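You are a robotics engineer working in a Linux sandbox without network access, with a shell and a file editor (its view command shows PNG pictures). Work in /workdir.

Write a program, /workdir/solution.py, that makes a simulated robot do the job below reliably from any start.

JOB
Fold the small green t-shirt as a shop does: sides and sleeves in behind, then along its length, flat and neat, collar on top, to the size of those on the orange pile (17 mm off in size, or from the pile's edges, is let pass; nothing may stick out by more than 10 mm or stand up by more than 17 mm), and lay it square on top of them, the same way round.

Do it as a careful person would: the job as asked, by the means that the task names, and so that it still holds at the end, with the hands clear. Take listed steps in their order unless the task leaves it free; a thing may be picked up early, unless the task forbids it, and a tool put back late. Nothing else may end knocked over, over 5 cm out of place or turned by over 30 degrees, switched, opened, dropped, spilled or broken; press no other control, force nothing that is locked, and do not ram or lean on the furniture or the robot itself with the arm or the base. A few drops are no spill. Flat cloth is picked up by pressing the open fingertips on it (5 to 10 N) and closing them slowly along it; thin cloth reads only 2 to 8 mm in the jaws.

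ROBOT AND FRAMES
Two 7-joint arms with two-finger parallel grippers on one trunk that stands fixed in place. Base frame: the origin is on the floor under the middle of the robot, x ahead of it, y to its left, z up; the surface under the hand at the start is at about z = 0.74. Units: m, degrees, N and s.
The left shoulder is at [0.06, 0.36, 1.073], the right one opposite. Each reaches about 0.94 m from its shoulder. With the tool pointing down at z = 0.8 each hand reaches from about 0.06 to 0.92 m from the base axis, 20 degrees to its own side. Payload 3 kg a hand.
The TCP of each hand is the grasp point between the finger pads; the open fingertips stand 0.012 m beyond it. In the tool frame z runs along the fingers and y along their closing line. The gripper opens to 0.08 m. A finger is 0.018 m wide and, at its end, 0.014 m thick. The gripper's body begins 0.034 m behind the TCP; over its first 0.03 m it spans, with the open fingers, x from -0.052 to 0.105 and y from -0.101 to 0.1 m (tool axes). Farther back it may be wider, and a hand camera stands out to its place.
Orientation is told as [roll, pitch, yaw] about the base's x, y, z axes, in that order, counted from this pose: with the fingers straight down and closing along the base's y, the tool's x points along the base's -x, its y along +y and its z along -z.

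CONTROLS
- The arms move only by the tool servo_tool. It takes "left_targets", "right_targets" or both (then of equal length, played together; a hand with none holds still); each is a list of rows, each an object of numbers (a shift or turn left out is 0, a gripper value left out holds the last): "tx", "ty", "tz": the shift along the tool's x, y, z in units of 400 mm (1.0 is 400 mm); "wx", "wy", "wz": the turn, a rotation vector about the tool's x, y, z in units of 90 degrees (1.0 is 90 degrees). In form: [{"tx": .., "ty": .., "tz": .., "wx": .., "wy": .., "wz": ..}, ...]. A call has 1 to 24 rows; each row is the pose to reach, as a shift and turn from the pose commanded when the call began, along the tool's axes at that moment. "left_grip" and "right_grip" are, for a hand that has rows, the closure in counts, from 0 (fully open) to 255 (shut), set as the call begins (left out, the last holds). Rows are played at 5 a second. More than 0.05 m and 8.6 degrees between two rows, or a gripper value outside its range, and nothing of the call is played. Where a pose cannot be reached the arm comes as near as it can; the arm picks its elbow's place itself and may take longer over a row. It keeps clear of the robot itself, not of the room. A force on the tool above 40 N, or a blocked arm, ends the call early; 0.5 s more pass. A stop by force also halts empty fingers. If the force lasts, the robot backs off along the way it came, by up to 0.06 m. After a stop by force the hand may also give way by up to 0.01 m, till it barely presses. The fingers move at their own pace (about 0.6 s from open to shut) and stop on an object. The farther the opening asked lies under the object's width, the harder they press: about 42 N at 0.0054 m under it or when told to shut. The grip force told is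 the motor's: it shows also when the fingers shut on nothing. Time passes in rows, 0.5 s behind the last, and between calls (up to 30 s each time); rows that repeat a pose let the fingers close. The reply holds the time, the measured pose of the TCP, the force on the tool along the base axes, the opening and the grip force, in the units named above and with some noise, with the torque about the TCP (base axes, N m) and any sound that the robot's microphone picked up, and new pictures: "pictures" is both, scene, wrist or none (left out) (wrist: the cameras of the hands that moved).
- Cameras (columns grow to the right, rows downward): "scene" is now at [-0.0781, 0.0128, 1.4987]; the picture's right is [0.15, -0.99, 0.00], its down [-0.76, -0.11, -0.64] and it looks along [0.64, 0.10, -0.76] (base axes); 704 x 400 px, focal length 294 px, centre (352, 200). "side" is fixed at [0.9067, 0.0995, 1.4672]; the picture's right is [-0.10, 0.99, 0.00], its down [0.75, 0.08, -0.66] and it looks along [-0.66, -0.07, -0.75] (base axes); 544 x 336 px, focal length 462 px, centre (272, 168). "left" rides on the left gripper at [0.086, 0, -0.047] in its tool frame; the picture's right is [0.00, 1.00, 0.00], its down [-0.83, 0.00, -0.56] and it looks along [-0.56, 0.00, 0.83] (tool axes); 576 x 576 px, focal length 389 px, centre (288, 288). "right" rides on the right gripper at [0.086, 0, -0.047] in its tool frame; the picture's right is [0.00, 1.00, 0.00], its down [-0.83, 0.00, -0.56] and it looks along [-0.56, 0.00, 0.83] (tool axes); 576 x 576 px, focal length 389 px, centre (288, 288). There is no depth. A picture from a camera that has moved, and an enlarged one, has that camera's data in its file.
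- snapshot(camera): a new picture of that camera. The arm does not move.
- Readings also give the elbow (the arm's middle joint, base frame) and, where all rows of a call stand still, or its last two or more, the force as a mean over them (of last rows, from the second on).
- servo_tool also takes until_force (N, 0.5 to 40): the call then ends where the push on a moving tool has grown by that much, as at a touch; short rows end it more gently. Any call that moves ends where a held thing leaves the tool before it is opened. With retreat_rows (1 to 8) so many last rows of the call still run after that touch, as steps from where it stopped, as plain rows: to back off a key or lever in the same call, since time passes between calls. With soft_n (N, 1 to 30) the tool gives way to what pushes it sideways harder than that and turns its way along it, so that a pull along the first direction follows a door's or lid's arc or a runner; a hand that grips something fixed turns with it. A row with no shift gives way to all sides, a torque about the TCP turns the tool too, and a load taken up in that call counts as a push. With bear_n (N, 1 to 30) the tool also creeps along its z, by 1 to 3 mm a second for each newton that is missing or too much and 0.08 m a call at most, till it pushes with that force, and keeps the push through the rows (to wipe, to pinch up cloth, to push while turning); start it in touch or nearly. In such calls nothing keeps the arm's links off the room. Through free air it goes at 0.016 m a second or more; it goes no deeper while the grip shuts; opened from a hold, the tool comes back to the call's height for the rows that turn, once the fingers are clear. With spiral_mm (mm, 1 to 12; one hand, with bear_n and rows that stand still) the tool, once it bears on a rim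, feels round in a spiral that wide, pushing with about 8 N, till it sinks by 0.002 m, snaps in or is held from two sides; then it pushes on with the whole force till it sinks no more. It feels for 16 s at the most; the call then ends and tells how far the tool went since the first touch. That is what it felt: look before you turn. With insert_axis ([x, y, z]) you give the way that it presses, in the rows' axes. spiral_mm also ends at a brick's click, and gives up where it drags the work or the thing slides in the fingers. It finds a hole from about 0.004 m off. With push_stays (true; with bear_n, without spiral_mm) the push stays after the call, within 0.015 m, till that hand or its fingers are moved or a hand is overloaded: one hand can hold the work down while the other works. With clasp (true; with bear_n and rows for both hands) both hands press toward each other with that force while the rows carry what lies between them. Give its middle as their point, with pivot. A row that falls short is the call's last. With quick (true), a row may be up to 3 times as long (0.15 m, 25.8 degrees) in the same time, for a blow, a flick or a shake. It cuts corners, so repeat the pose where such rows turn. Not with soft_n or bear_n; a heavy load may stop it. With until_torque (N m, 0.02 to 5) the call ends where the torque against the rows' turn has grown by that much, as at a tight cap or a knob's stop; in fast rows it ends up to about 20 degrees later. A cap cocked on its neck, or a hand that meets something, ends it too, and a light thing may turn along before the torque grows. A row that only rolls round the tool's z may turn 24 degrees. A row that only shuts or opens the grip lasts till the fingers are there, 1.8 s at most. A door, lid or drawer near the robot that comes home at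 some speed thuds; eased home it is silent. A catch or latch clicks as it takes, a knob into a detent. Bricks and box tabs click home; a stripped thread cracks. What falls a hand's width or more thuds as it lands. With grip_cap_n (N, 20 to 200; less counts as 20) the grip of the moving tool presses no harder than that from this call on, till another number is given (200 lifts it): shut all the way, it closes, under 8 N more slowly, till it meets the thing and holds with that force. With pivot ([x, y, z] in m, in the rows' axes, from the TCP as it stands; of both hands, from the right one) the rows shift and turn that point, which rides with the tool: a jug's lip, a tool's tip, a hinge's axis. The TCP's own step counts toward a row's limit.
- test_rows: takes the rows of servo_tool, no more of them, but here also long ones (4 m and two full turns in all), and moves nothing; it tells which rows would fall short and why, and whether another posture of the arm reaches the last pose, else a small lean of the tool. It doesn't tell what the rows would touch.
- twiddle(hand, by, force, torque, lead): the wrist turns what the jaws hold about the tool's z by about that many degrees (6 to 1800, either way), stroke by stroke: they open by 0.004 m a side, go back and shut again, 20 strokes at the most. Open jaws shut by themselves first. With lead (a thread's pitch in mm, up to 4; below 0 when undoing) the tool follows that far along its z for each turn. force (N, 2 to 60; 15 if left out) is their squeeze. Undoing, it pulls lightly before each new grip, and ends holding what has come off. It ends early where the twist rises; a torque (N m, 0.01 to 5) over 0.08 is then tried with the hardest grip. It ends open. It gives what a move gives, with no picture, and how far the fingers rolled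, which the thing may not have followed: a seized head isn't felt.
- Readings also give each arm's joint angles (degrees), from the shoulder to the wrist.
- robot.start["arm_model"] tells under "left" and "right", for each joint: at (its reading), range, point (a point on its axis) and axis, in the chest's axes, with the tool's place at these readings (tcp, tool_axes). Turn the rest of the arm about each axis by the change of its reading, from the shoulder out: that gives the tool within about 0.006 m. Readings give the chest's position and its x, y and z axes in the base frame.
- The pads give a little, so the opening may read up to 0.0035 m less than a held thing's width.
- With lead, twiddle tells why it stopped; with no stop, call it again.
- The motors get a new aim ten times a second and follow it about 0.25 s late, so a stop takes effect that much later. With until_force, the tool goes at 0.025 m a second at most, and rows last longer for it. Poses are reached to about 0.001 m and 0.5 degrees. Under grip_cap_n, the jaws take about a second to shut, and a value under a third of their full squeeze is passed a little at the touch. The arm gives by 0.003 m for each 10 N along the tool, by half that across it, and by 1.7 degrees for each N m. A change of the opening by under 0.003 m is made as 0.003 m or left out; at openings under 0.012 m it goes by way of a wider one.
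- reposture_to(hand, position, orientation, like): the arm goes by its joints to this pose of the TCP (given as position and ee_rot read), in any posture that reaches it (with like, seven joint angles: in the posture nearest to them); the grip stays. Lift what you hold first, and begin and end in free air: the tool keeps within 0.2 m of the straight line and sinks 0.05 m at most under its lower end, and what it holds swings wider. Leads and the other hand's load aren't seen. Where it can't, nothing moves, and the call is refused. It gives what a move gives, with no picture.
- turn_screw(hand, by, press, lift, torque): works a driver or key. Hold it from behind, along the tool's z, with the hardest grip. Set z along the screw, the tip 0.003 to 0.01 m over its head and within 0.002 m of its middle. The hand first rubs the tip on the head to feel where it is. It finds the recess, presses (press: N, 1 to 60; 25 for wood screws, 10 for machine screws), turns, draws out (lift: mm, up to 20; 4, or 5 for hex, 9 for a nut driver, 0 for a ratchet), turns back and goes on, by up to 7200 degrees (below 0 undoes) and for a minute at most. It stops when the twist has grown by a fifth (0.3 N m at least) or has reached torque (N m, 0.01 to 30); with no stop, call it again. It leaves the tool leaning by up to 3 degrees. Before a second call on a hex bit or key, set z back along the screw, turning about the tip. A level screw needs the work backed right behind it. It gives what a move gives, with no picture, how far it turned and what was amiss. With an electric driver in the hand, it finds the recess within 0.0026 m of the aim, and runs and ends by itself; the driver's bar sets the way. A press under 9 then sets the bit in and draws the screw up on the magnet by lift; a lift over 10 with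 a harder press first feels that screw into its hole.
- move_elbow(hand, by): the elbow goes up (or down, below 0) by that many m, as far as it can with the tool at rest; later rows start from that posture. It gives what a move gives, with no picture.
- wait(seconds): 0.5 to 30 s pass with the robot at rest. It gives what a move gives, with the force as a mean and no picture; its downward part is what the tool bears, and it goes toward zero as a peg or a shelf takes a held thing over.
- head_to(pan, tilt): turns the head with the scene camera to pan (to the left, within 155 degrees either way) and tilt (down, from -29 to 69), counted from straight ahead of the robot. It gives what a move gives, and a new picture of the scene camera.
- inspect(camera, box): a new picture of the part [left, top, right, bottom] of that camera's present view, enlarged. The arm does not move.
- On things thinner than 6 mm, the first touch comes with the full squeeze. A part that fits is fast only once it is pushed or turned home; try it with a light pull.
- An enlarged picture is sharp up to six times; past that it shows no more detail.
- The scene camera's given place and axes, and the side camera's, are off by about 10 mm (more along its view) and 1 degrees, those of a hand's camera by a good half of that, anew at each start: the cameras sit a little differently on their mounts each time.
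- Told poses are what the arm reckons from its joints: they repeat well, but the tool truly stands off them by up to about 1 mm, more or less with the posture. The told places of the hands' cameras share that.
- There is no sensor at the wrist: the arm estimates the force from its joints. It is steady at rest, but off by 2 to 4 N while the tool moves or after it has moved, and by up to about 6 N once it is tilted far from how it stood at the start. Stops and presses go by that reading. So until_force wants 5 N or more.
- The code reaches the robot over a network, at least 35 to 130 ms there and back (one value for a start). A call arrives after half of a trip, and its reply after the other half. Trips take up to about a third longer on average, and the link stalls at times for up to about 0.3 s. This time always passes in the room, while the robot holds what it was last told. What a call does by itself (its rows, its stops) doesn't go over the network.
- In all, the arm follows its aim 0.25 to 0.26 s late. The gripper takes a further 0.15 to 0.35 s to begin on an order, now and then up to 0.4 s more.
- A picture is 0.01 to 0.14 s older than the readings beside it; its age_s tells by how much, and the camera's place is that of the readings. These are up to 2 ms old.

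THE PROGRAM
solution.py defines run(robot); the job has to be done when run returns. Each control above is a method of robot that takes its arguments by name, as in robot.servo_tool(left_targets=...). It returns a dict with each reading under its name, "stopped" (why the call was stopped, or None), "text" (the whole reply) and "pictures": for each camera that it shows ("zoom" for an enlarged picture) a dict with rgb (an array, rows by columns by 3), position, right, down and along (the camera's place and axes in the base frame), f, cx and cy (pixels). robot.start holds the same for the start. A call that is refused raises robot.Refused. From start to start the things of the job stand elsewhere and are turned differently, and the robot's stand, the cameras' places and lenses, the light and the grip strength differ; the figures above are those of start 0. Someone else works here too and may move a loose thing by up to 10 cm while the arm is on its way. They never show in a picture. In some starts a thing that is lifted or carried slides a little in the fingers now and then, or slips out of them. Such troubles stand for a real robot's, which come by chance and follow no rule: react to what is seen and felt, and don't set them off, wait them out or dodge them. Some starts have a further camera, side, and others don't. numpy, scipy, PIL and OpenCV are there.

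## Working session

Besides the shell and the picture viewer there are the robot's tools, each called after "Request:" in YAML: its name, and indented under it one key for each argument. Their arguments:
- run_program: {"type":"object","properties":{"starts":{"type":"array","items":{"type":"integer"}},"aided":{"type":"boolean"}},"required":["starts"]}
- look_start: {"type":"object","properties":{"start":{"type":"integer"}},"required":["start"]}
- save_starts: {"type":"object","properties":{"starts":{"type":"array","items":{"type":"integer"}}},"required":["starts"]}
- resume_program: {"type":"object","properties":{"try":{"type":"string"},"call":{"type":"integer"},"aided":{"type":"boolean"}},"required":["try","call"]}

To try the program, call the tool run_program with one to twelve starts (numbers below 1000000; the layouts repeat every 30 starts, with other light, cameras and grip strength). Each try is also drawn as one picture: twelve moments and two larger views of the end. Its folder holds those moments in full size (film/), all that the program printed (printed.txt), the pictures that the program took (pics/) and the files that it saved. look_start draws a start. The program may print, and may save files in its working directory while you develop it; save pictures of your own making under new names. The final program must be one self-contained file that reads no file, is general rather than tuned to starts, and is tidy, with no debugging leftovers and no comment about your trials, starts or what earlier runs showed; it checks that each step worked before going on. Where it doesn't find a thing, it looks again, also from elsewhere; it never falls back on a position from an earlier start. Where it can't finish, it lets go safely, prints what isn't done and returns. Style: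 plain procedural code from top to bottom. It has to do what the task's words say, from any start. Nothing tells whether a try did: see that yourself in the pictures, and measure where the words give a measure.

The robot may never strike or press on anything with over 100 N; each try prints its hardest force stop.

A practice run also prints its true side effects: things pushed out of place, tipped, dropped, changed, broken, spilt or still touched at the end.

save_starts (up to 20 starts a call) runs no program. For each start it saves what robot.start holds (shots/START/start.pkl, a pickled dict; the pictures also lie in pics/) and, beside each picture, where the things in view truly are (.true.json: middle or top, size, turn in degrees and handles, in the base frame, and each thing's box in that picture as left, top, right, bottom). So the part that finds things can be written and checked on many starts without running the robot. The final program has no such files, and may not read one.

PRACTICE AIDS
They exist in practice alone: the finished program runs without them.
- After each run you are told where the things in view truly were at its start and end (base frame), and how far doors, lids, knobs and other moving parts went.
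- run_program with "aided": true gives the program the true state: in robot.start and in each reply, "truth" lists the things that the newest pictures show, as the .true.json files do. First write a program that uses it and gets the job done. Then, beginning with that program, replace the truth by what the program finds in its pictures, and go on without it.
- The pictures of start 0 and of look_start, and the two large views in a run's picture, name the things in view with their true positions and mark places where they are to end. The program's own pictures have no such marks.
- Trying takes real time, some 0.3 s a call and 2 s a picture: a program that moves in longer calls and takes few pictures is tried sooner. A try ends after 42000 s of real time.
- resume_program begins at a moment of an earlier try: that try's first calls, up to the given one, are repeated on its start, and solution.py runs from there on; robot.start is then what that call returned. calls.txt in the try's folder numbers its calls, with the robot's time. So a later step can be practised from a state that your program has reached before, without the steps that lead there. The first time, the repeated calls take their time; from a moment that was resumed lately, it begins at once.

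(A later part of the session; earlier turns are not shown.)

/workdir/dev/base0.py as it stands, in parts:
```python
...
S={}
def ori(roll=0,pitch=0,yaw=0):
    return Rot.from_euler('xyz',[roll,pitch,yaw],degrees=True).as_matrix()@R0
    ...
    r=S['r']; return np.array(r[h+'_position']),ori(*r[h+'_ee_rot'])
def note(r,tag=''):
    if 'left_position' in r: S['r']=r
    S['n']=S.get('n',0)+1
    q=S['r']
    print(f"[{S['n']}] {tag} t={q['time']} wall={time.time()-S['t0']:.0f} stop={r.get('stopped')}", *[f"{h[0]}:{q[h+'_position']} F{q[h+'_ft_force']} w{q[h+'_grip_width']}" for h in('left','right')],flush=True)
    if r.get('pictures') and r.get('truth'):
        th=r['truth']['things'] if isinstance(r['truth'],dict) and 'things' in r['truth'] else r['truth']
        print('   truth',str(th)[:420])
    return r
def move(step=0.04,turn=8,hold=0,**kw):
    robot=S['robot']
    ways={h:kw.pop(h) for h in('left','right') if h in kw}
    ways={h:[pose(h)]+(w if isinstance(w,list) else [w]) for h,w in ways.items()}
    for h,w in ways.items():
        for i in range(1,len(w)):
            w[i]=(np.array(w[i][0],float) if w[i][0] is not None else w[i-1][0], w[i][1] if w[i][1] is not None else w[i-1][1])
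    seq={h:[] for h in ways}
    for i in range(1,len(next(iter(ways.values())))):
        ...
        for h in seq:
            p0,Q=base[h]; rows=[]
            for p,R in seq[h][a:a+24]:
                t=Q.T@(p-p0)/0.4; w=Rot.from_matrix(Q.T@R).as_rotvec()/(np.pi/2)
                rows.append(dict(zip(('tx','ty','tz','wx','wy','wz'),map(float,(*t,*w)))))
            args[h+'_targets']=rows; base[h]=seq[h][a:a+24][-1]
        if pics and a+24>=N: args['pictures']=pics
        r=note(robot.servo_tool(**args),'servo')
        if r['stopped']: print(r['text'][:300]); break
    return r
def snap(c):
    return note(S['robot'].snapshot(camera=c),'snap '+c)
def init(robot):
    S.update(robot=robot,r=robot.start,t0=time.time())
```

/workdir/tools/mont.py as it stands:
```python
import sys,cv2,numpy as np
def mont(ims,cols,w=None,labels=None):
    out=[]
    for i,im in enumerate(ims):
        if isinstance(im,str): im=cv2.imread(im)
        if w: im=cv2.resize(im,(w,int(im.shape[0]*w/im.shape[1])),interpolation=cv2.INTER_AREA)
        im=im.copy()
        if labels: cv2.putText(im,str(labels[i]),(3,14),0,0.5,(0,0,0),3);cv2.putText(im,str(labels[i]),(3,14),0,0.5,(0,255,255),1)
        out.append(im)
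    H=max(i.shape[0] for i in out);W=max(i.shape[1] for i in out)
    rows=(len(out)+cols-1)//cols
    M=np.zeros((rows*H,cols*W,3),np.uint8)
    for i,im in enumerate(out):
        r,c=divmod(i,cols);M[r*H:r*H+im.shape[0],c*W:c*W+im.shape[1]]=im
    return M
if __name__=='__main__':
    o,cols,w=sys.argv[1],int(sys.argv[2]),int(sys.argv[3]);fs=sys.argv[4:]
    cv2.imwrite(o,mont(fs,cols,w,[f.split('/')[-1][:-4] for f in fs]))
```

View /workdir/view/a.png

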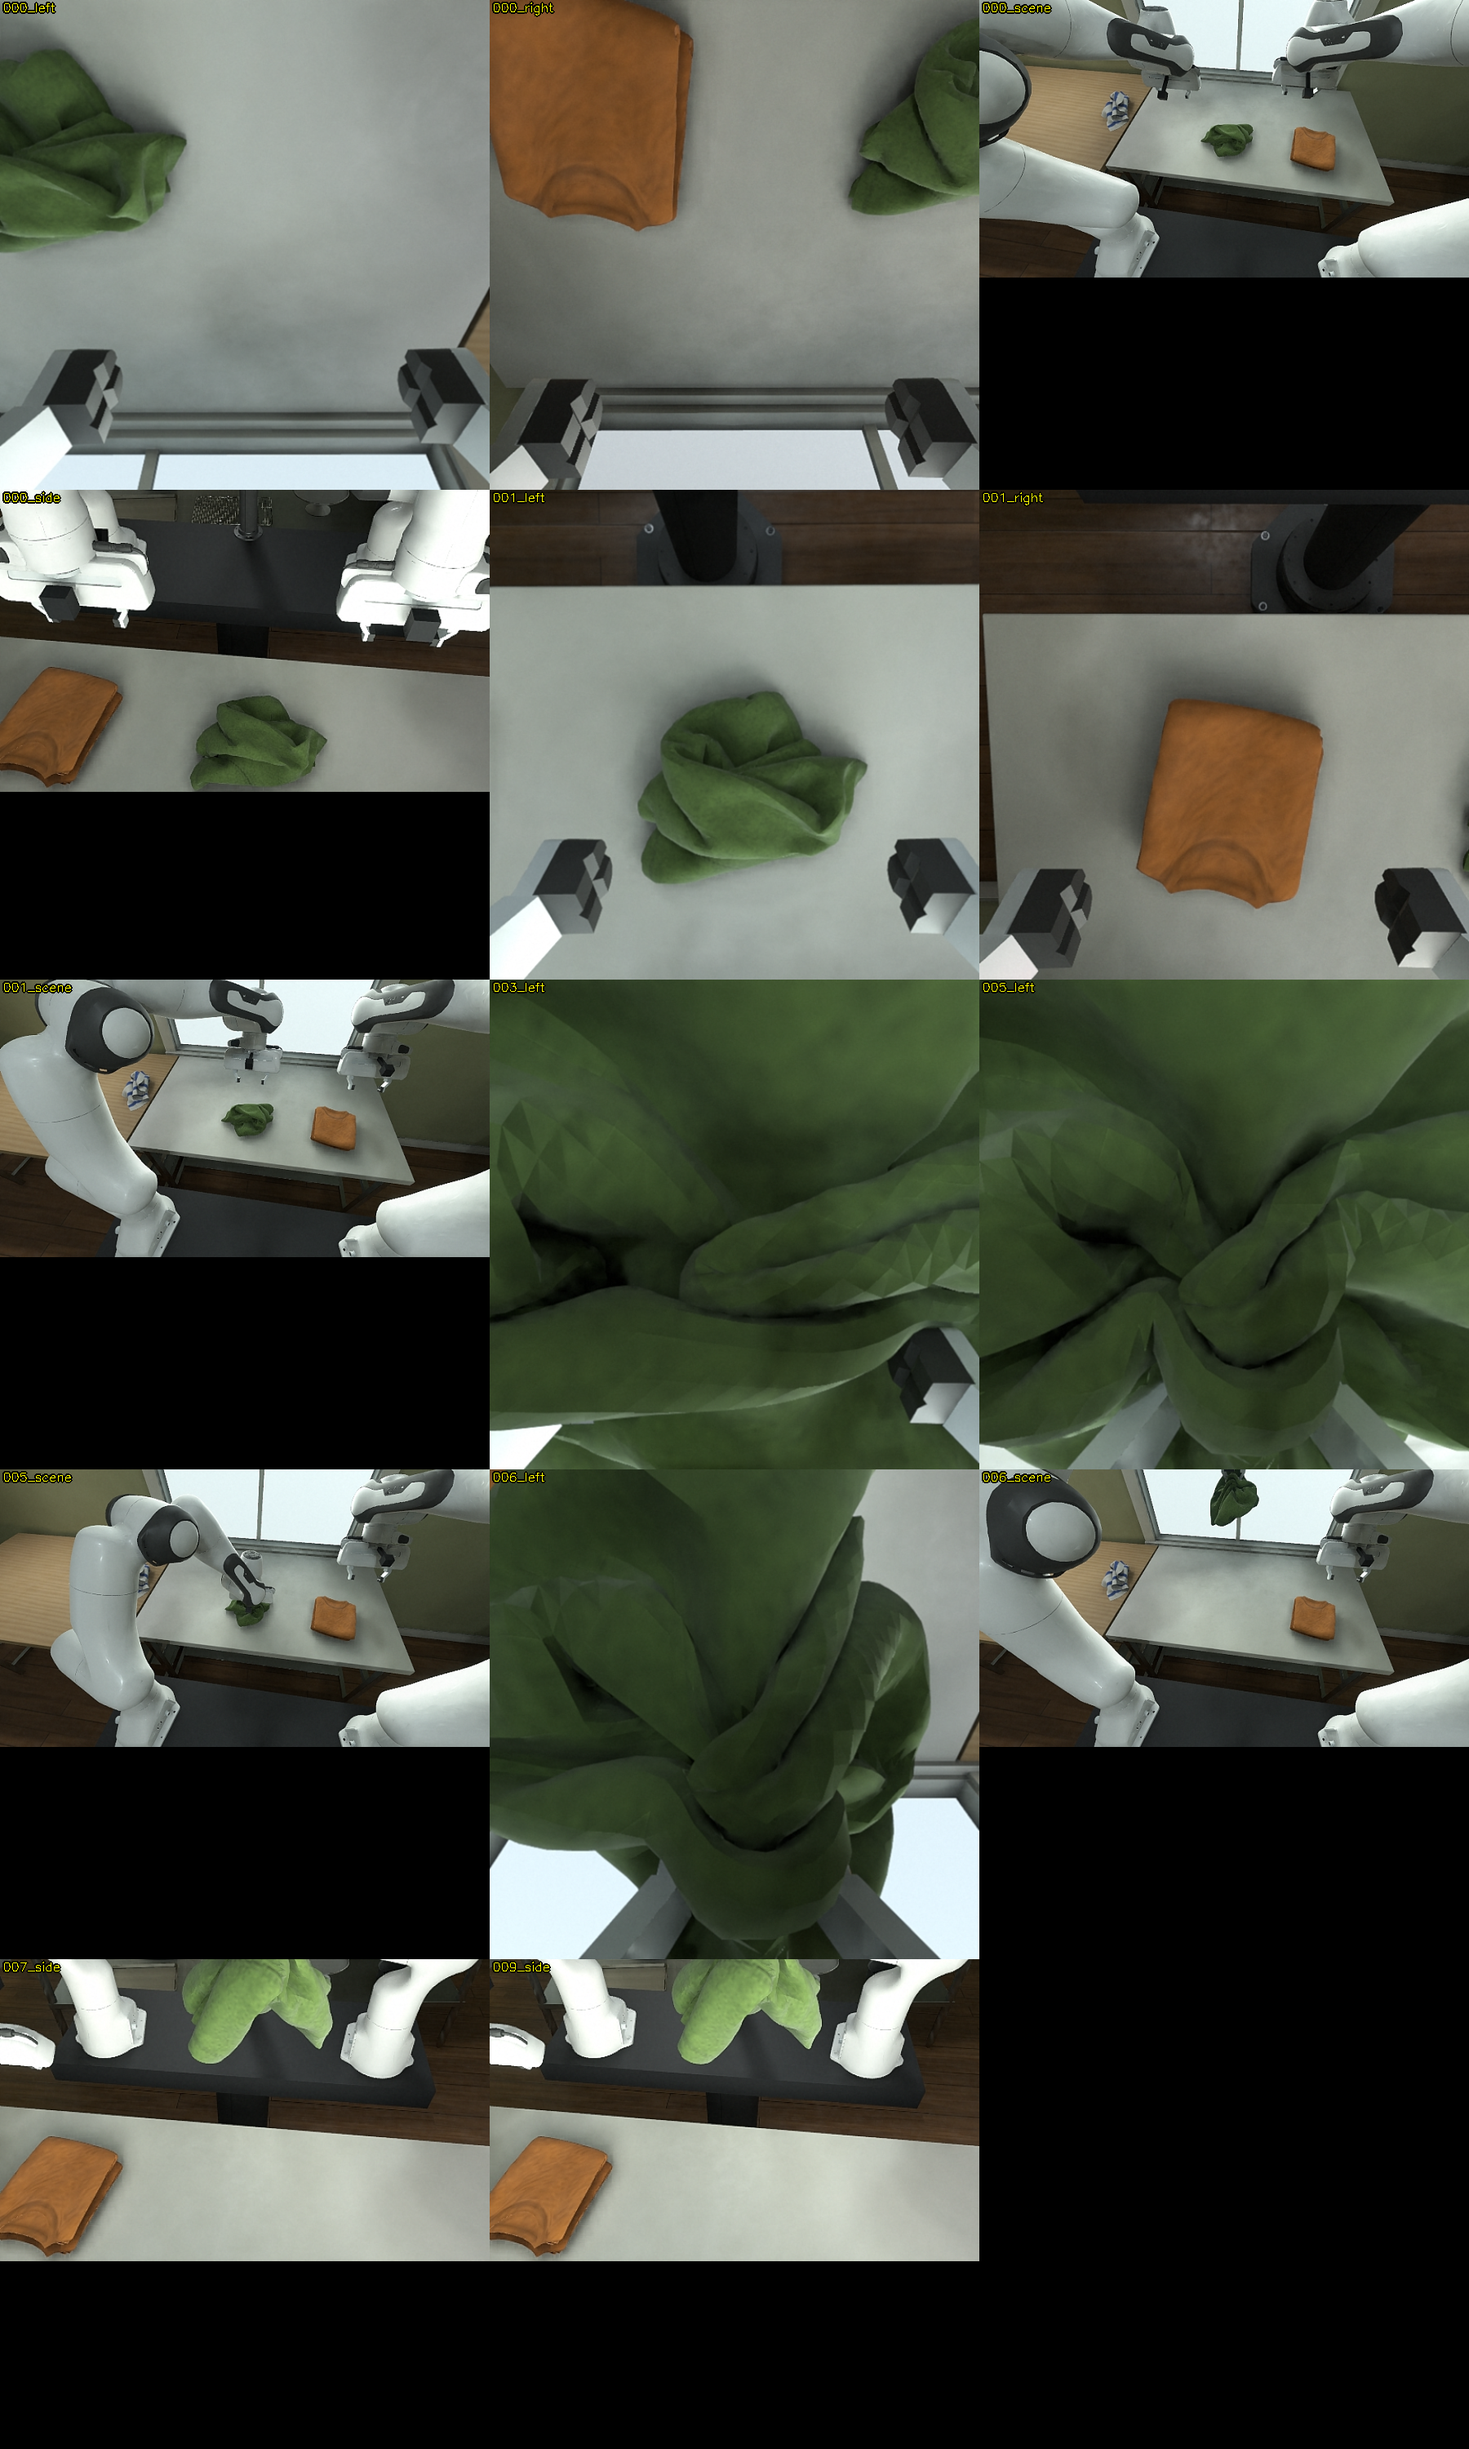

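Request:
run_program:
  starts: [0,30,60,90]
  aided: true

```text
start 0: the program ran to its end; ended at 17 s after 7 calls; force stops 0; side effects: baking tee is still touched; picture: runs/004_start0/film.png
truly, at the start (base frame, m): small green t-shirt middle [0.542, 0.08, 0.766], its own corners (two of the hem, then the upper outer ends) [[0.559, 0.072, 0.741], [0.529, 0.132, 0.741], [0.51, 0.169, 0.745], [0.603, 0.002, 0.741]], the middle of its top edge [0.549, 0.194, 0.741], 24% lying open; folded orange t-shirt middle [0.535, -0.307, 0.771], turned -101.0 degrees; folded orange t-shirt middle [0.545, -0.309, 0.75], turned -103.0 degrees
truly, at the end (base frame, m): small green t-shirt middle [0.511, 0.348, 0.763], its own corners (two of the hem, then the upper outer ends) [[0.568, 0.185, 0.744], [0.486, 0.217, 0.742], [0.449, 0.399, 0.741], [0.559, 0.379, 0.741]], the middle of its top edge [0.505, 0.501, 0.786], 33% lying open
servo t=3.6 wall=4 stop=None l:[0.5504, 0.1851, 0.801] F[-0.5, -1.6, 0.5] w0.0401 r:[0.3489, -0.3499, 1.0501] F[-0.7, -0.2, -0.2] w0.08
[3] servo t=4.6 wall=12 stop=None l:[0.55, 0.1843, 0.765] F[0.9, -2.0, -1.9] w0.0401 r:[0.349, -0.3499, 1.05] F[-1.5, 0.6, 0.3] w0.08
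[4] servo t=6.0 wall=26 stop=stopped in row 4 (left hand): the force on the tool changed by as much as was asked; the commanded pose now lies on the row's line, as far along as the tool got l:[0.5502, 0.1845, 0.7585] F[0.3, -1.1, 1.6] w0.0399 r:[0.3491, -0.35, 1.0501] F[-1.1, 0.6, 0.8] w0.08
time: 6.0
left_position: [0.5502, 0.1845, 0.7585]
left_ee_rot: [-0.1, 0.0, 0.0]
left_ft_force: [0.3, -1.1, 1.6]
left_ft_torque: [0.06, -0.02, -0.02]
left_grip_width: 0.0399
left_grasp_force: 0.1
left_joint angles: [12.0, 30.9, 6.3, 130.7, -9.6, 18.9, 26.6]
left_elbow: [0.2849, 0.303, 1.3018]
right_p
[5] servo t=8.5 wall=50 stop=None l:[0.5507, 0.1833, 0.7569] F[0.6, -2.4, 7.9] w0.0042 r:[0.349, -0.3501, 1.05] F[-1.0, 1.0, 0.3] w0.08
   truth [{'name': 'small green t-shirt', 'centre': [0.544, 0.086, 0.761], 'corners': [[0.432, 0.123, 0.746], [0.469, 0.015, 0.77], [0.642, -0.015, 0.745], [0.596, 0.188, 0.745]], 'top_z': 0.805, 'own_corners': [[0.559, 0.072, 0.741], [0.528, 0.132, 0.741], [0.509, 0.17, 0.746], [0.603, 0.002, 0.741]], 'lies_open': 0.24, 'neck': [0.554, 0.184, 0.741]}, {'name': 'folded orange t-shirt', 'centre': [0.535, -0.307, 0.771], 'size'
[6] servo t=11.8 wall=76 stop=None l:[0.5041, -0.0021, 1.3454] F[0.1, -1.5, -2.2] w0.0042 r:[0.4501, -0.4496, 1.1004] F[-0.3, 1.3, 1.2] w0.08
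   truth [{'name': 'small green t-shirt', 'centre': [0.512, -0.011, 1.159], 'corners': [[0.441, -0.048, 1.146], [0.514, -0.094, 0.986], [0.6, -0.018, 1.118], [0.48, 0.046, 1.029]], 'top_z': 1.357, 'own_corners': [[0.529, -0.023, 0.952], [0.49, 0.019, 0.957], [0.438, 0.012, 1.147], [0.568, 0.013, 1.12]], 'lies_open': 0.11, 'neck': [0.508, -0.001, 1.33]}, {'name': 'folded orange t-shirt', 'centre': [0.535, -0.307, 0.771], 'size
[7] servo t=16.4 wall=104 stop=None l:[0.5009, 0.4999, 0.8023] F[1.1, -2.5, -0.4] w0.0042 r:[0.4511, -0.0022, 1.3005] F[-0.9, 0.7, -0.6] w0.08
   truth [{'name': 'small green t-shirt', 'centre': [0.511, 0.348, 0.763], 'corners': [[0.433, 0.487, 0.766], [0.487, 0.167, 0.749], [0.573, 0.179, 0.76], [0.524, 0.515, 0.783]], 'top_z': 0.815, 'own_corners': [[0.568, 0.185, 0.744], [0.486, 0.217, 0.742], [0.449, 0.399, 0.741], [0.559, 0.379, 0.741]], 'lies_open': 0.33, 'neck': [0.505, 0.501, 0.786]}]

start 30: the program ran to its end; ended at 17 s after 7 calls; force stops 0; side effects: baking tee is still touched; picture: runs/004_start30/film.png
truly, at the start (base frame, m): small green t-shirt middle [0.542, 0.08, 0.766], its own corners (two of the hem, then the upper outer ends) [[0.559, 0.072, 0.741], [0.529, 0.132, 0.741], [0.51, 0.169, 0.745], [0.603, 0.002, 0.741]], the middle of its top edge [0.549, 0.194, 0.741], 24% lying open; folded orange t-shirt middle [0.535, -0.307, 0.771], turned -101.0 degrees; folded orange t-shirt middle [0.545, -0.309, 0.75], turned -103.0 degrees
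truly, at the end (base frame, m): small green t-shirt middle [0.459, 0.329, 0.765], its own corners (two of the hem, then the upper outer ends) [[0.52, 0.275, 0.742], [0.407, 0.156, 0.742], [0.439, 0.219, 0.741], [0.487, 0.509, 0.778]], the middle of its top edge [0.484, 0.383, 0.753], 29% lying open
08
[2] servo t=4.5 wall=2 stop=None l:[0.6219, -0.0076, 0.799] F[-0.5, 0.6, -0.4] w0.04 r:[0.3494, -0.3505, 1.0499] F[0.1, 0.1, 0.3] w0.08
[3] servo t=5.4 wall=6 stop=None l:[0.6226, -0.0085, 0.7653] F[-1.2, 0.6, -0.9] w0.04 r:[0.3496, -0.35, 1.0499] F[0.5, -0.3, 0.2] w0.08
[4] servo t=6.9 wall=18 stop=stopped in row 5 (left hand): the force on the tool changed by as much as was asked; the commanded pose now lies on the row's line, as far along as the tool got l:[0.6228, -0.0081, 0.7562] F[0.1, -0.6, 2.2] w0.04 r:[0.3494, -0.35, 1.05] F[-0.1, -0.4, 0.4] w0.08
time: 6.9
left_position: [0.6228, -0.0081, 0.7562]
left_ee_rot: [-0.1, 0.0, -44.9]
left_ft_force: [0.1, -0.6, 2.2]
left_ft_torque: [0.07, -0.27, 0.05]
left_grip_width: 0.04
left_grasp_force: 0.2
left_joint angles: [23.3, 48.7, 10.8, 95.3, -13.3, 37.2, -3.8]
left_elbow: [0.3209, 0.2311, 1.2199]
right
[5] servo t=9.2 wall=40 stop=None l:[0.6226, -0.0091, 0.7558] F[-2.6, -1.5, 7.3] w0.0036 r:[0.3493, -0.35, 1.05] F[0.0, -0.5, 0.3] w0.08
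   truth [{'name': 'small green t-shirt', 'centre': [0.543, 0.079, 0.765], 'corners': [[0.433, 0.123, 0.745], [0.474, 0.005, 0.771], [0.633, -0.024, 0.752], [0.57, 0.196, 0.742]], 'top_z': 0.809, 'own_corners': [[0.559, 0.072, 0.741], [0.529, 0.132, 0.741], [0.51, 0.169, 0.746], [0.609, 0.013, 0.741]], 'lies_open': 0.23, 'neck': [0.551, 0.193, 0.741]}, {'name': 'folded orange t-shirt', 'centre': [0.545, -0.309, 0.75], 'size':
[6] servo t=12.3 wall=72 stop=None l:[0.4971, -0.0004, 1.3451] F[-0.8, 0.5, -1.3] w0.0034 r:[0.45, -0.4501, 1.1001] F[0.2, 1.4, 1.0] w0.08
   truth [{'name': 'small green t-shirt', 'centre': [0.471, 0.007, 1.125], 'corners': [[0.409, -0.045, 0.928], [0.454, -0.09, 0.993], [0.543, -0.005, 1.071], [0.475, 0.09, 1.04]], 'top_z': 1.357, 'own_corners': [[0.543, -0.005, 1.071], [0.419, -0.031, 0.911], [0.435, 0.041, 0.923], [0.489, 0.009, 1.322]], 'lies_open': 0.11, 'neck': [0.516, 0.037, 1.138]}, {'name': 'folded orange t-shirt', 'centre': [0.535, -0.307, 0.771], 'si
[7] servo t=16.9 wall=112 stop=None l:[0.4993, 0.4999, 0.8026] F[-0.7, -0.4, -0.5] w0.0034 r:[0.4516, -0.0009, 1.2996] F[1.9, 1.6, 1.0] w0.08
   truth [{'name': 'small green t-shirt', 'centre': [0.459, 0.329, 0.765], 'corners': [[0.407, 0.125, 0.763], [0.422, 0.124, 0.762], [0.519, 0.497, 0.799], [0.459, 0.508, 0.788]], 'top_z': 0.816, 'own_corners': [[0.52, 0.275, 0.742], [0.407, 0.156, 0.742], [0.439, 0.219, 0.741], [0.487, 0.509, 0.778]], 'lies_open': 0.29, 'neck': [0.484, 0.383, 0.753]}]

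start 60: the program ran to its end; ended at 16 s after 7 calls; force stops 0; side effects: baking tee is still touched; picture: runs/004_start60/film.png
truly, at the start (base frame, m): small green t-shirt middle [0.542, 0.08, 0.766], its own corners (two of the hem, then the upper outer ends) [[0.559, 0.072, 0.741], [0.529, 0.132, 0.741], [0.51, 0.169, 0.745], [0.603, 0.002, 0.741]], the middle of its top edge [0.549, 0.194, 0.741], 24% lying open; folded orange t-shirt middle [0.535, -0.307, 0.771], turned -101.0 degrees; folded orange t-shirt middle [0.545, -0.309, 0.75], turned -103.0 degrees
truly, at the end (base frame, m): small green t-shirt middle [0.492, 0.306, 0.76], its own corners (two of the hem, then the upper outer ends) [[0.534, 0.409, 0.742], [0.557, 0.456, 0.745], [0.569, 0.169, 0.746], [0.418, 0.23, 0.741]], the middle of its top edge [0.537, 0.178, 0.742], 40% lying open
ll=2 stop=None l:[0.4444, 0.1101, 0.8004] F[-0.4, 0.5, 0.3] w0.0399 r:[0.3498, -0.3502, 1.0505] F[-0.1, 1.6, -0.8] w0.0801
[3] servo t=4.9 wall=6 stop=None l:[0.4456, 0.1098, 0.7649] F[-0.3, 0.4, 0.6] w0.0399 r:[0.3499, -0.3502, 1.0503] F[-0.1, 0.9, -1.2] w0.0801
[4] servo t=6.2 wall=17 stop=stopped in row 4 (left hand): the force on the tool changed by as much as was asked; the commanded pose now lies on the row's line, as far along as the tool got l:[0.4456, 0.1091, 0.7584] F[-0.1, 0.4, 2.6] w0.0399 r:[0.3498, -0.3502, 1.0504] F[0.2, 1.1, -2.1] w0.0801
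time: 6.2
left_position: [0.4456, 0.1091, 0.7584]
left_ee_rot: [-0.3, -0.2, 45.0]
left_ft_force: [-0.1, 0.4, 2.6]
left_ft_torque: [-0.28, -0.17, 0.16]
left_grip_width: 0.0399
left_grasp_force: 0.5
left_joint angles: [20.4, 26.0, 9.2, 141.9, -18.8, 12.8, 92.0]
left_elbow: [0.2541, 0.274, 1.3209]
righ
[5] servo t=7.9 wall=33 stop=None l:[0.4459, 0.109, 0.7578] F[-0.5, 0.3, 7.0] w0.0036 r:[0.3499, -0.3504, 1.0503] F[0.3, 1.2, -2.2] w0.0801
   truth [{'name': 'small green t-shirt', 'centre': [0.536, 0.083, 0.764], 'corners': [[0.505, 0.223, 0.742], [0.467, 0.012, 0.771], [0.636, -0.015, 0.748], [0.564, 0.2, 0.742]], 'top_z': 0.812, 'own_corners': [[0.555, 0.073, 0.741], [0.522, 0.135, 0.741], [0.503, 0.172, 0.745], [0.603, 0.002, 0.741]], 'lies_open': 0.24, 'neck': [0.545, 0.201, 0.741]}, {'name': 'folded orange t-shirt', 'centre': [0.535, -0.307, 0.771], 'size'
[6] servo t=11.3 wall=63 stop=None l:[0.5041, -0.0013, 1.3466] F[0.3, -0.2, -0.9] w0.0036 r:[0.4508, -0.4497, 1.0998] F[-2.3, 0.7, -0.8] w0.0801
   truth [{'name': 'small green t-shirt', 'centre': [0.508, -0.012, 1.112], 'corners': [[0.428, 0.042, 0.943], [0.469, -0.079, 0.948], [0.56, -0.071, 0.934], [0.533, 0.062, 1.17]], 'top_z': 1.353, 'own_corners': [[0.58, 0.009, 1.182], [0.564, -0.022, 1.271], [0.545, -0.078, 0.99], [0.439, 0.026, 0.932]], 'lies_open': 0.12, 'neck': [0.547, -0.031, 0.951]}, {'name': 'folded orange t-shirt', 'centre': [0.535, -0.307, 0.771], 'si
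[7] servo t=16.0 wall=98 stop=None l:[0.5015, 0.4991, 0.8018] F[0.0, 0.7, -1.4] w0.0036 r:[0.4491, -0.0012, 1.2991] F[0.6, 2.0, 0.7] w0.0801
   truth [{'name': 'small green t-shirt', 'centre': [0.492, 0.306, 0.76], 'corners': [[0.473, 0.498, 0.787], [0.411, 0.159, 0.755], [0.543, 0.136, 0.751], [0.533, 0.51, 0.781]], 'top_z': 0.808, 'own_corners': [[0.534, 0.409, 0.742], [0.558, 0.456, 0.745], [0.569, 0.169, 0.746], [0.418, 0.23, 0.741]], 'lies_open': 0.4, 'neck': [0.537, 0.178, 0.742]}]

start 90: the program ran to its end; ended at 20 s after 7 calls; force stops 0; side effects: baking tee is still touched; picture: runs/004_start90/film.png
truly, at the start (base frame, m): small green t-shirt middle [0.542, 0.079, 0.766], its own corners (two of the hem, then the upper outer ends) [[0.559, 0.072, 0.741], [0.529, 0.131, 0.741], [0.51, 0.169, 0.745], [0.603, 0.002, 0.741]], the middle of its top edge [0.549, 0.194, 0.741], 24% lying open; folded orange t-shirt middle [0.535, -0.307, 0.771], turned -101.0 degrees; folded orange t-shirt middle [0.545, -0.309, 0.75], turned -103.0 degrees
truly, at the end (base frame, m): small green t-shirt middle [0.529, 0.414, 0.768], its own corners (two of the hem, then the upper outer ends) [[0.532, 0.351, 0.767], [0.501, 0.342, 0.759], [0.503, 0.304, 0.741], [0.572, 0.291, 0.741]], the middle of its top edge [0.491, 0.42, 0.742], 20% lying open
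vo t=4.2 wall=5 stop=None l:[0.4993, 0.0003, 0.8002] F[-0.1, -1.5, 0.9] w0.04 r:[0.3498, -0.3508, 1.0499] F[-0.4, 0.5, 1.3] w0.0801
[3] servo t=5.2 wall=13 stop=None l:[0.5007, 0.0003, 0.7653] F[-0.2, -1.7, 1.3] w0.04 r:[0.3499, -0.3505, 1.0499] F[-0.1, 0.6, 1.6] w0.0801
[4] servo t=6.6 wall=25 stop=stopped in row 4 (left hand): the force on the tool changed by as much as was asked; the commanded pose now lies on the row's line, as far along as the tool got l:[0.5011, 0.0002, 0.7586] F[-0.1, -1.4, 4.9] w0.04 r:[0.3497, -0.3504, 1.0499] F[-0.2, 0.6, 1.7] w0.0801
time: 6.6
left_position: [0.5011, 0.0002, 0.7586]
left_ee_rot: [0.0, -0.2, 44.9]
left_ft_force: [-0.1, -1.4, 4.9]
left_ft_torque: [0.17, 0.07, 0.18]
left_grip_width: 0.04
left_grasp_force: 0.1
left_joint angles: [29.6, 35.8, 8.6, 120.5, -12.5, 24.6, 92.9]
left_elbow: [0.2721, 0.2249, 1.2821]
right_p
[5] servo t=12.4 wall=81 stop=None l:[0.5011, -0.0, 0.7578] F[-0.4, -0.6, 6.9] w0.0045 r:[0.3497, -0.3504, 1.05] F[0.0, 0.5, 1.8] w0.0801
   truth [{'name': 'small green t-shirt', 'centre': [0.543, 0.074, 0.763], 'corners': [[0.432, 0.11, 0.744], [0.483, -0.01, 0.743], [0.643, -0.017, 0.742], [0.561, 0.196, 0.742]], 'top_z': 0.811, 'own_corners': [[0.561, 0.072, 0.741], [0.527, 0.128, 0.741], [0.505, 0.162, 0.746], [0.604, 0.002, 0.741]], 'lies_open': 0.24, 'neck': [0.54, 0.196, 0.742]}, {'name': 'folded orange t-shirt', 'centre': [0.545, -0.309, 0.75], 'size':
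[6] servo t=15.7 wall=106 stop=None l:[0.5, -0.0003, 1.3477] F[-0.5, -1.0, -0.6] w0.0042 r:[0.4504, -0.4505, 1.1] F[-0.6, 0.0, 1.2] w0.0801
   truth [{'name': 'small green t-shirt', 'centre': [0.523, -0.001, 1.212], 'corners': [[0.422, 0.029, 1.205], [0.489, -0.089, 1.265], [0.589, -0.009, 1.129], [0.525, 0.093, 1.134]], 'top_z': 1.36, 'own_corners': [[0.526, -0.024, 1.148], [0.507, -0.007, 1.123], [0.504, 0.008, 1.075], [0.552, -0.071, 1.11]], 'lies_open': 0.15, 'neck': [0.507, 0.074, 1.129]}, {'name': 'folded orange t-shirt', 'centre': [0.535, -0.307, 0.771], '
[7] servo t=19.7 wall=131 stop=None l:[0.4995, 0.5002, 0.7987] F[-1.7, -1.9, -1.5] w0.0042 r:[0.4522, 0.0012, 1.3003] F[0.7, 0.9, 2.1] w0.0801
   truth [{'name': 'small green t-shirt', 'centre': [0.529, 0.414, 0.768], 'corners': [[0.434, 0.438, 0.753], [0.495, 0.3, 0.745], [0.613, 0.345, 0.76], [0.534, 0.518, 0.777]], 'top_z': 0.82, 'own_corners': [[0.532, 0.351, 0.767], [0.501, 0.342, 0.759], [0.503, 0.304, 0.741], [0.572, 0.291, 0.741]], 'lies_open': 0.2, 'neck': [0.491, 0.42, 0.742]}]
```

```bash
cd /workdir; head -9 /tmp/mon.txt | cut -c1-200; ls --time-style=full-iso -l runs/004_start*/printed.txt runs/004_start*/pics/000_left.png; python3 tools/mont.py view/a.png 4 420 $(for s in 0 30 60 90; do ls runs/004_start$s/pics/*_right.png | tail -2; ls runs/004_start$s/pics/*_scene.png | tail -1;ls runs/004_start$s/pics/*_left.png | head -2|tail -1; done)
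```

```text
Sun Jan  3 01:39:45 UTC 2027
0.35 0.10 0.03 2/143 1306
process_api kworker/0:0H-kblockd kworker/u8:0-ext4-rsv-conversion kworker/1:2-cgroup_pidlist_destroy kworker/0:1-cgroup_pidlist_destroy bash python3.13 sh timeout python3.13 python3.13 sh timeout pyth
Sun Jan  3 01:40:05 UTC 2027
0.25 0.09 0.02 2/142 1495
process_api kworker/0:0H-kblockd kworker/u8:0-events_unbound kworker/1:2-cgroup_pidlist_destroy kworker/0:1-cgroup_pidlist_destroy bash python3.13 sh timeout python3.13 python3.13 sh timeout python3.1
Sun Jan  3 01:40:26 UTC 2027
0.18 0.08 0.02 3/142 1682
process_api kworker/0:0H-kblockd kworker/u8:0-ext4-rsv-conversion kworker/1:2-cgroup_pidlist_destroy kworker/0:1-cgroup_pidlist_destroy bash python3.13 sh timeout python3.13 python3.13 sh timeout pyth
-rw-r--r-- 1 agent agent 368498 1970-01-01 00:00:00.000000000 +0000 runs/004_start0/pics/000_left.png
-rw-r--r-- 1 agent agent   2639 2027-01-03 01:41:20.439346471 +0000 runs/004_start0/printed.txt
-rw-r--r-- 1 agent agent 330419 1970-01-01 00:00:00.000000000 +0000 runs/004_start30/pics/000_left.png
-rw-r--r-- 1 agent agent   2632 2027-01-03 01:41:28.719346867 +0000 runs/004_start30/printed.txt
-rw-r--r-- 1 agent agent 422483 1970-01-01 00:00:00.000000000 +0000 runs/004_start60/pics/000_left.png
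-rw-r--r-- 1 agent agent   2660 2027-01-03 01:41:14.959346209 +0000 runs/004_start60/printed.txt
-rw-r--r-- 1 agent agent 463150 1970-01-01 00:00:00.000000000 +0000 runs/004_start90/pics/000_left.png
-rw-r--r-- 1 agent agent   2648 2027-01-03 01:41:48.027347790 +0000 runs/004_start90/printed.txt
```

View /workdir/view/a.png

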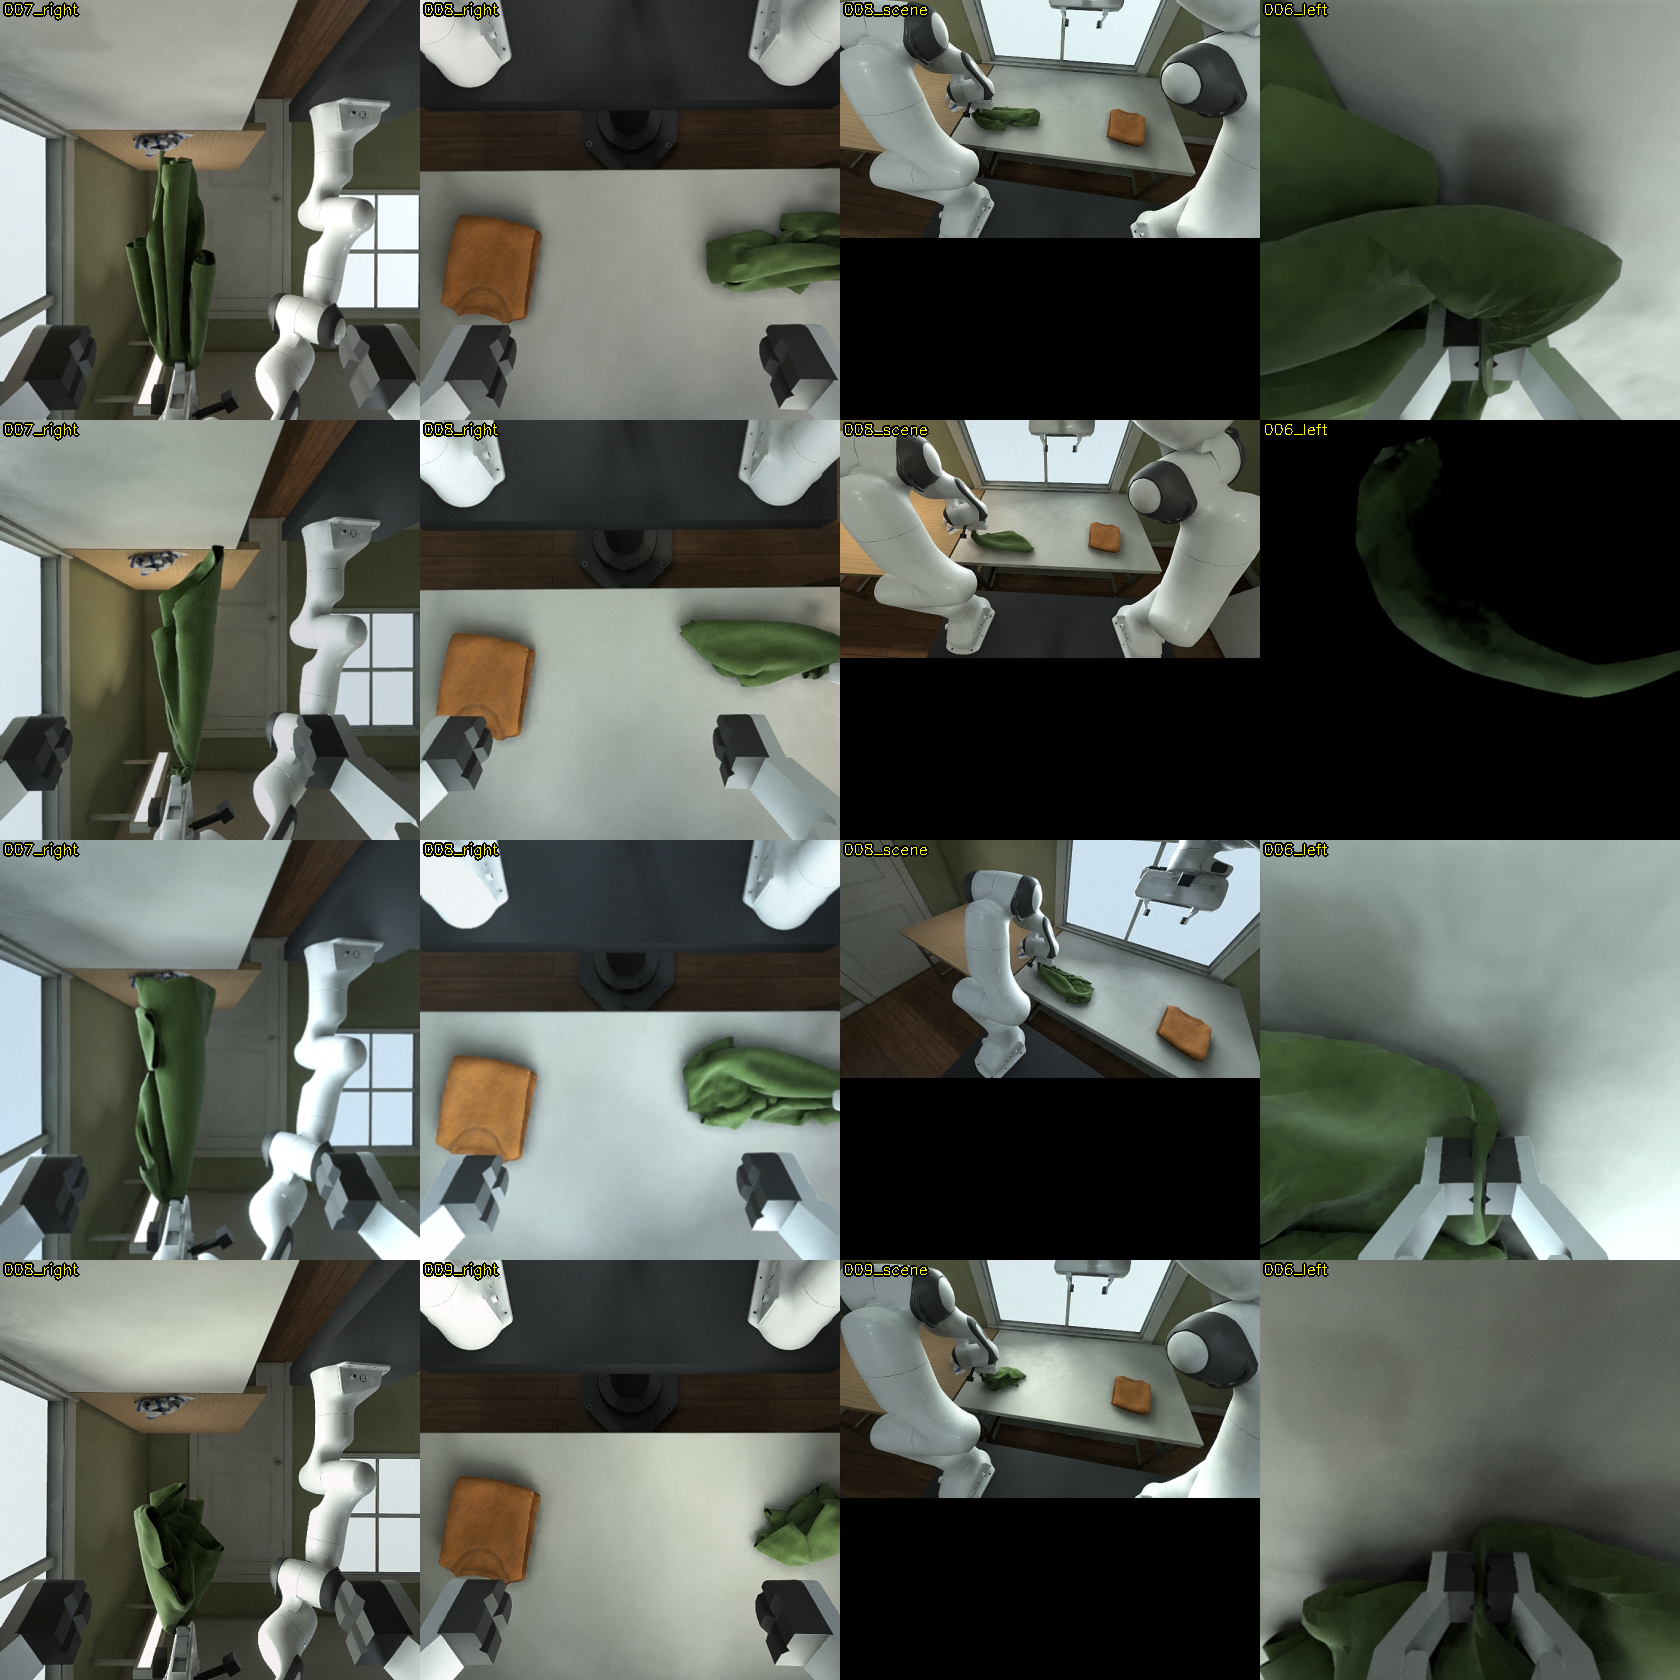

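```bash
cd /workdir; python3 - <<'E'
s=open('dev/base0.py').read()
a=s.index('def note');b=s.index('def move')
s=s[:a]+'''def log(*a):
    with open('log.txt','a') as f: print(*a,file=f)
def note(r,tag=''):
    if 'left_position' in r: S['r']=r
    S['n']=S.get('n',0)+1
    q=S['r']
    log(f"[{S['n']}] {tag} t={q['time']} wall={time.time()-S['t0']:.0f} stop={str(r.get('stopped'))[:60]}", *[f"{h[0]}:{q[h+'_position']} {q[h+'_ee_rot']} F{q[h+'_ft_force']} w{q[h+'_grip_width']}" for h in('left','right')])
    if r.get('pictures'):
        pickle.dump({k:(v if k!='pictures' else {c:{a:(b if a!='rgb' else cv2.imencode('.jpg',b[...,::-1],[1,97])[1]) for a,b in p.items()} for c,p in v.items()}) for k,v in r.items()},open(f"r{S['n']:03d}.pkl",'wb'))
        for t in r.get('truth') or []:
            if 'green' in t['name']: log('    truth',{k:t[k] for k in('own_corners','neck','lies_open','top_z')})
    return r
'''+s[b:]
s=s.replace("print(r['text'][:300]); break","break")
open('dev/base0.py','w').write(s)
E
cat > dev/e3.py <<'E'
def aim(target,dist,yaw,lean):
    R=Rot.from_euler('z',yaw,degrees=True).as_matrix()@ori(0,34-lean,0)
    along=R@np.array([-0.56,0,0.83])
    return np.array(target)-dist*along-R@np.array([0.086,0,-0.047]),R
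def run(robot):
    init(robot)
    T=robot.start['truth']
    g=[t for t in T if 'green' in t['name']][0]['centre']
    park={'left':([0.40,0.45,1.1],ori()),'right':([0.40,-0.45,1.1],ori())}
    for h,o,s in(('left','right',-1),('right','left',1)):
        for yaw,lean,d in((0,34,0.42),(s*85,25,0.42),(s*85,0,0.36),(s*20,0,0.5),(-s*30,0,0.36)):
            move(**{h:aim(g,d,yaw,lean),o:park[o]},step=0.08,turn=16,quick=True,hold=1)
            snap(h)
    move(**park,step=0.08,turn=16,quick=True)
    snap('scene')
    for h,y in(('left',0.35),('right',-0.1)):
        if h=='right': continue
        move(**{h:([g[0],y,0.77],ori())},step=0.05)
        move(**{h:([g[0],y,0.74],None)},step=0.005,until_force=6)
        move(**{h:(None,None)},hold=3,bear_n=7)
        note(robot.wait(seconds=0.5))
        move(**{h:([g[0],y,0.9],None)},step=0.05)
E
cat dev/base0.py dev/e3.py > solution.py
```

```text
(no output)
```

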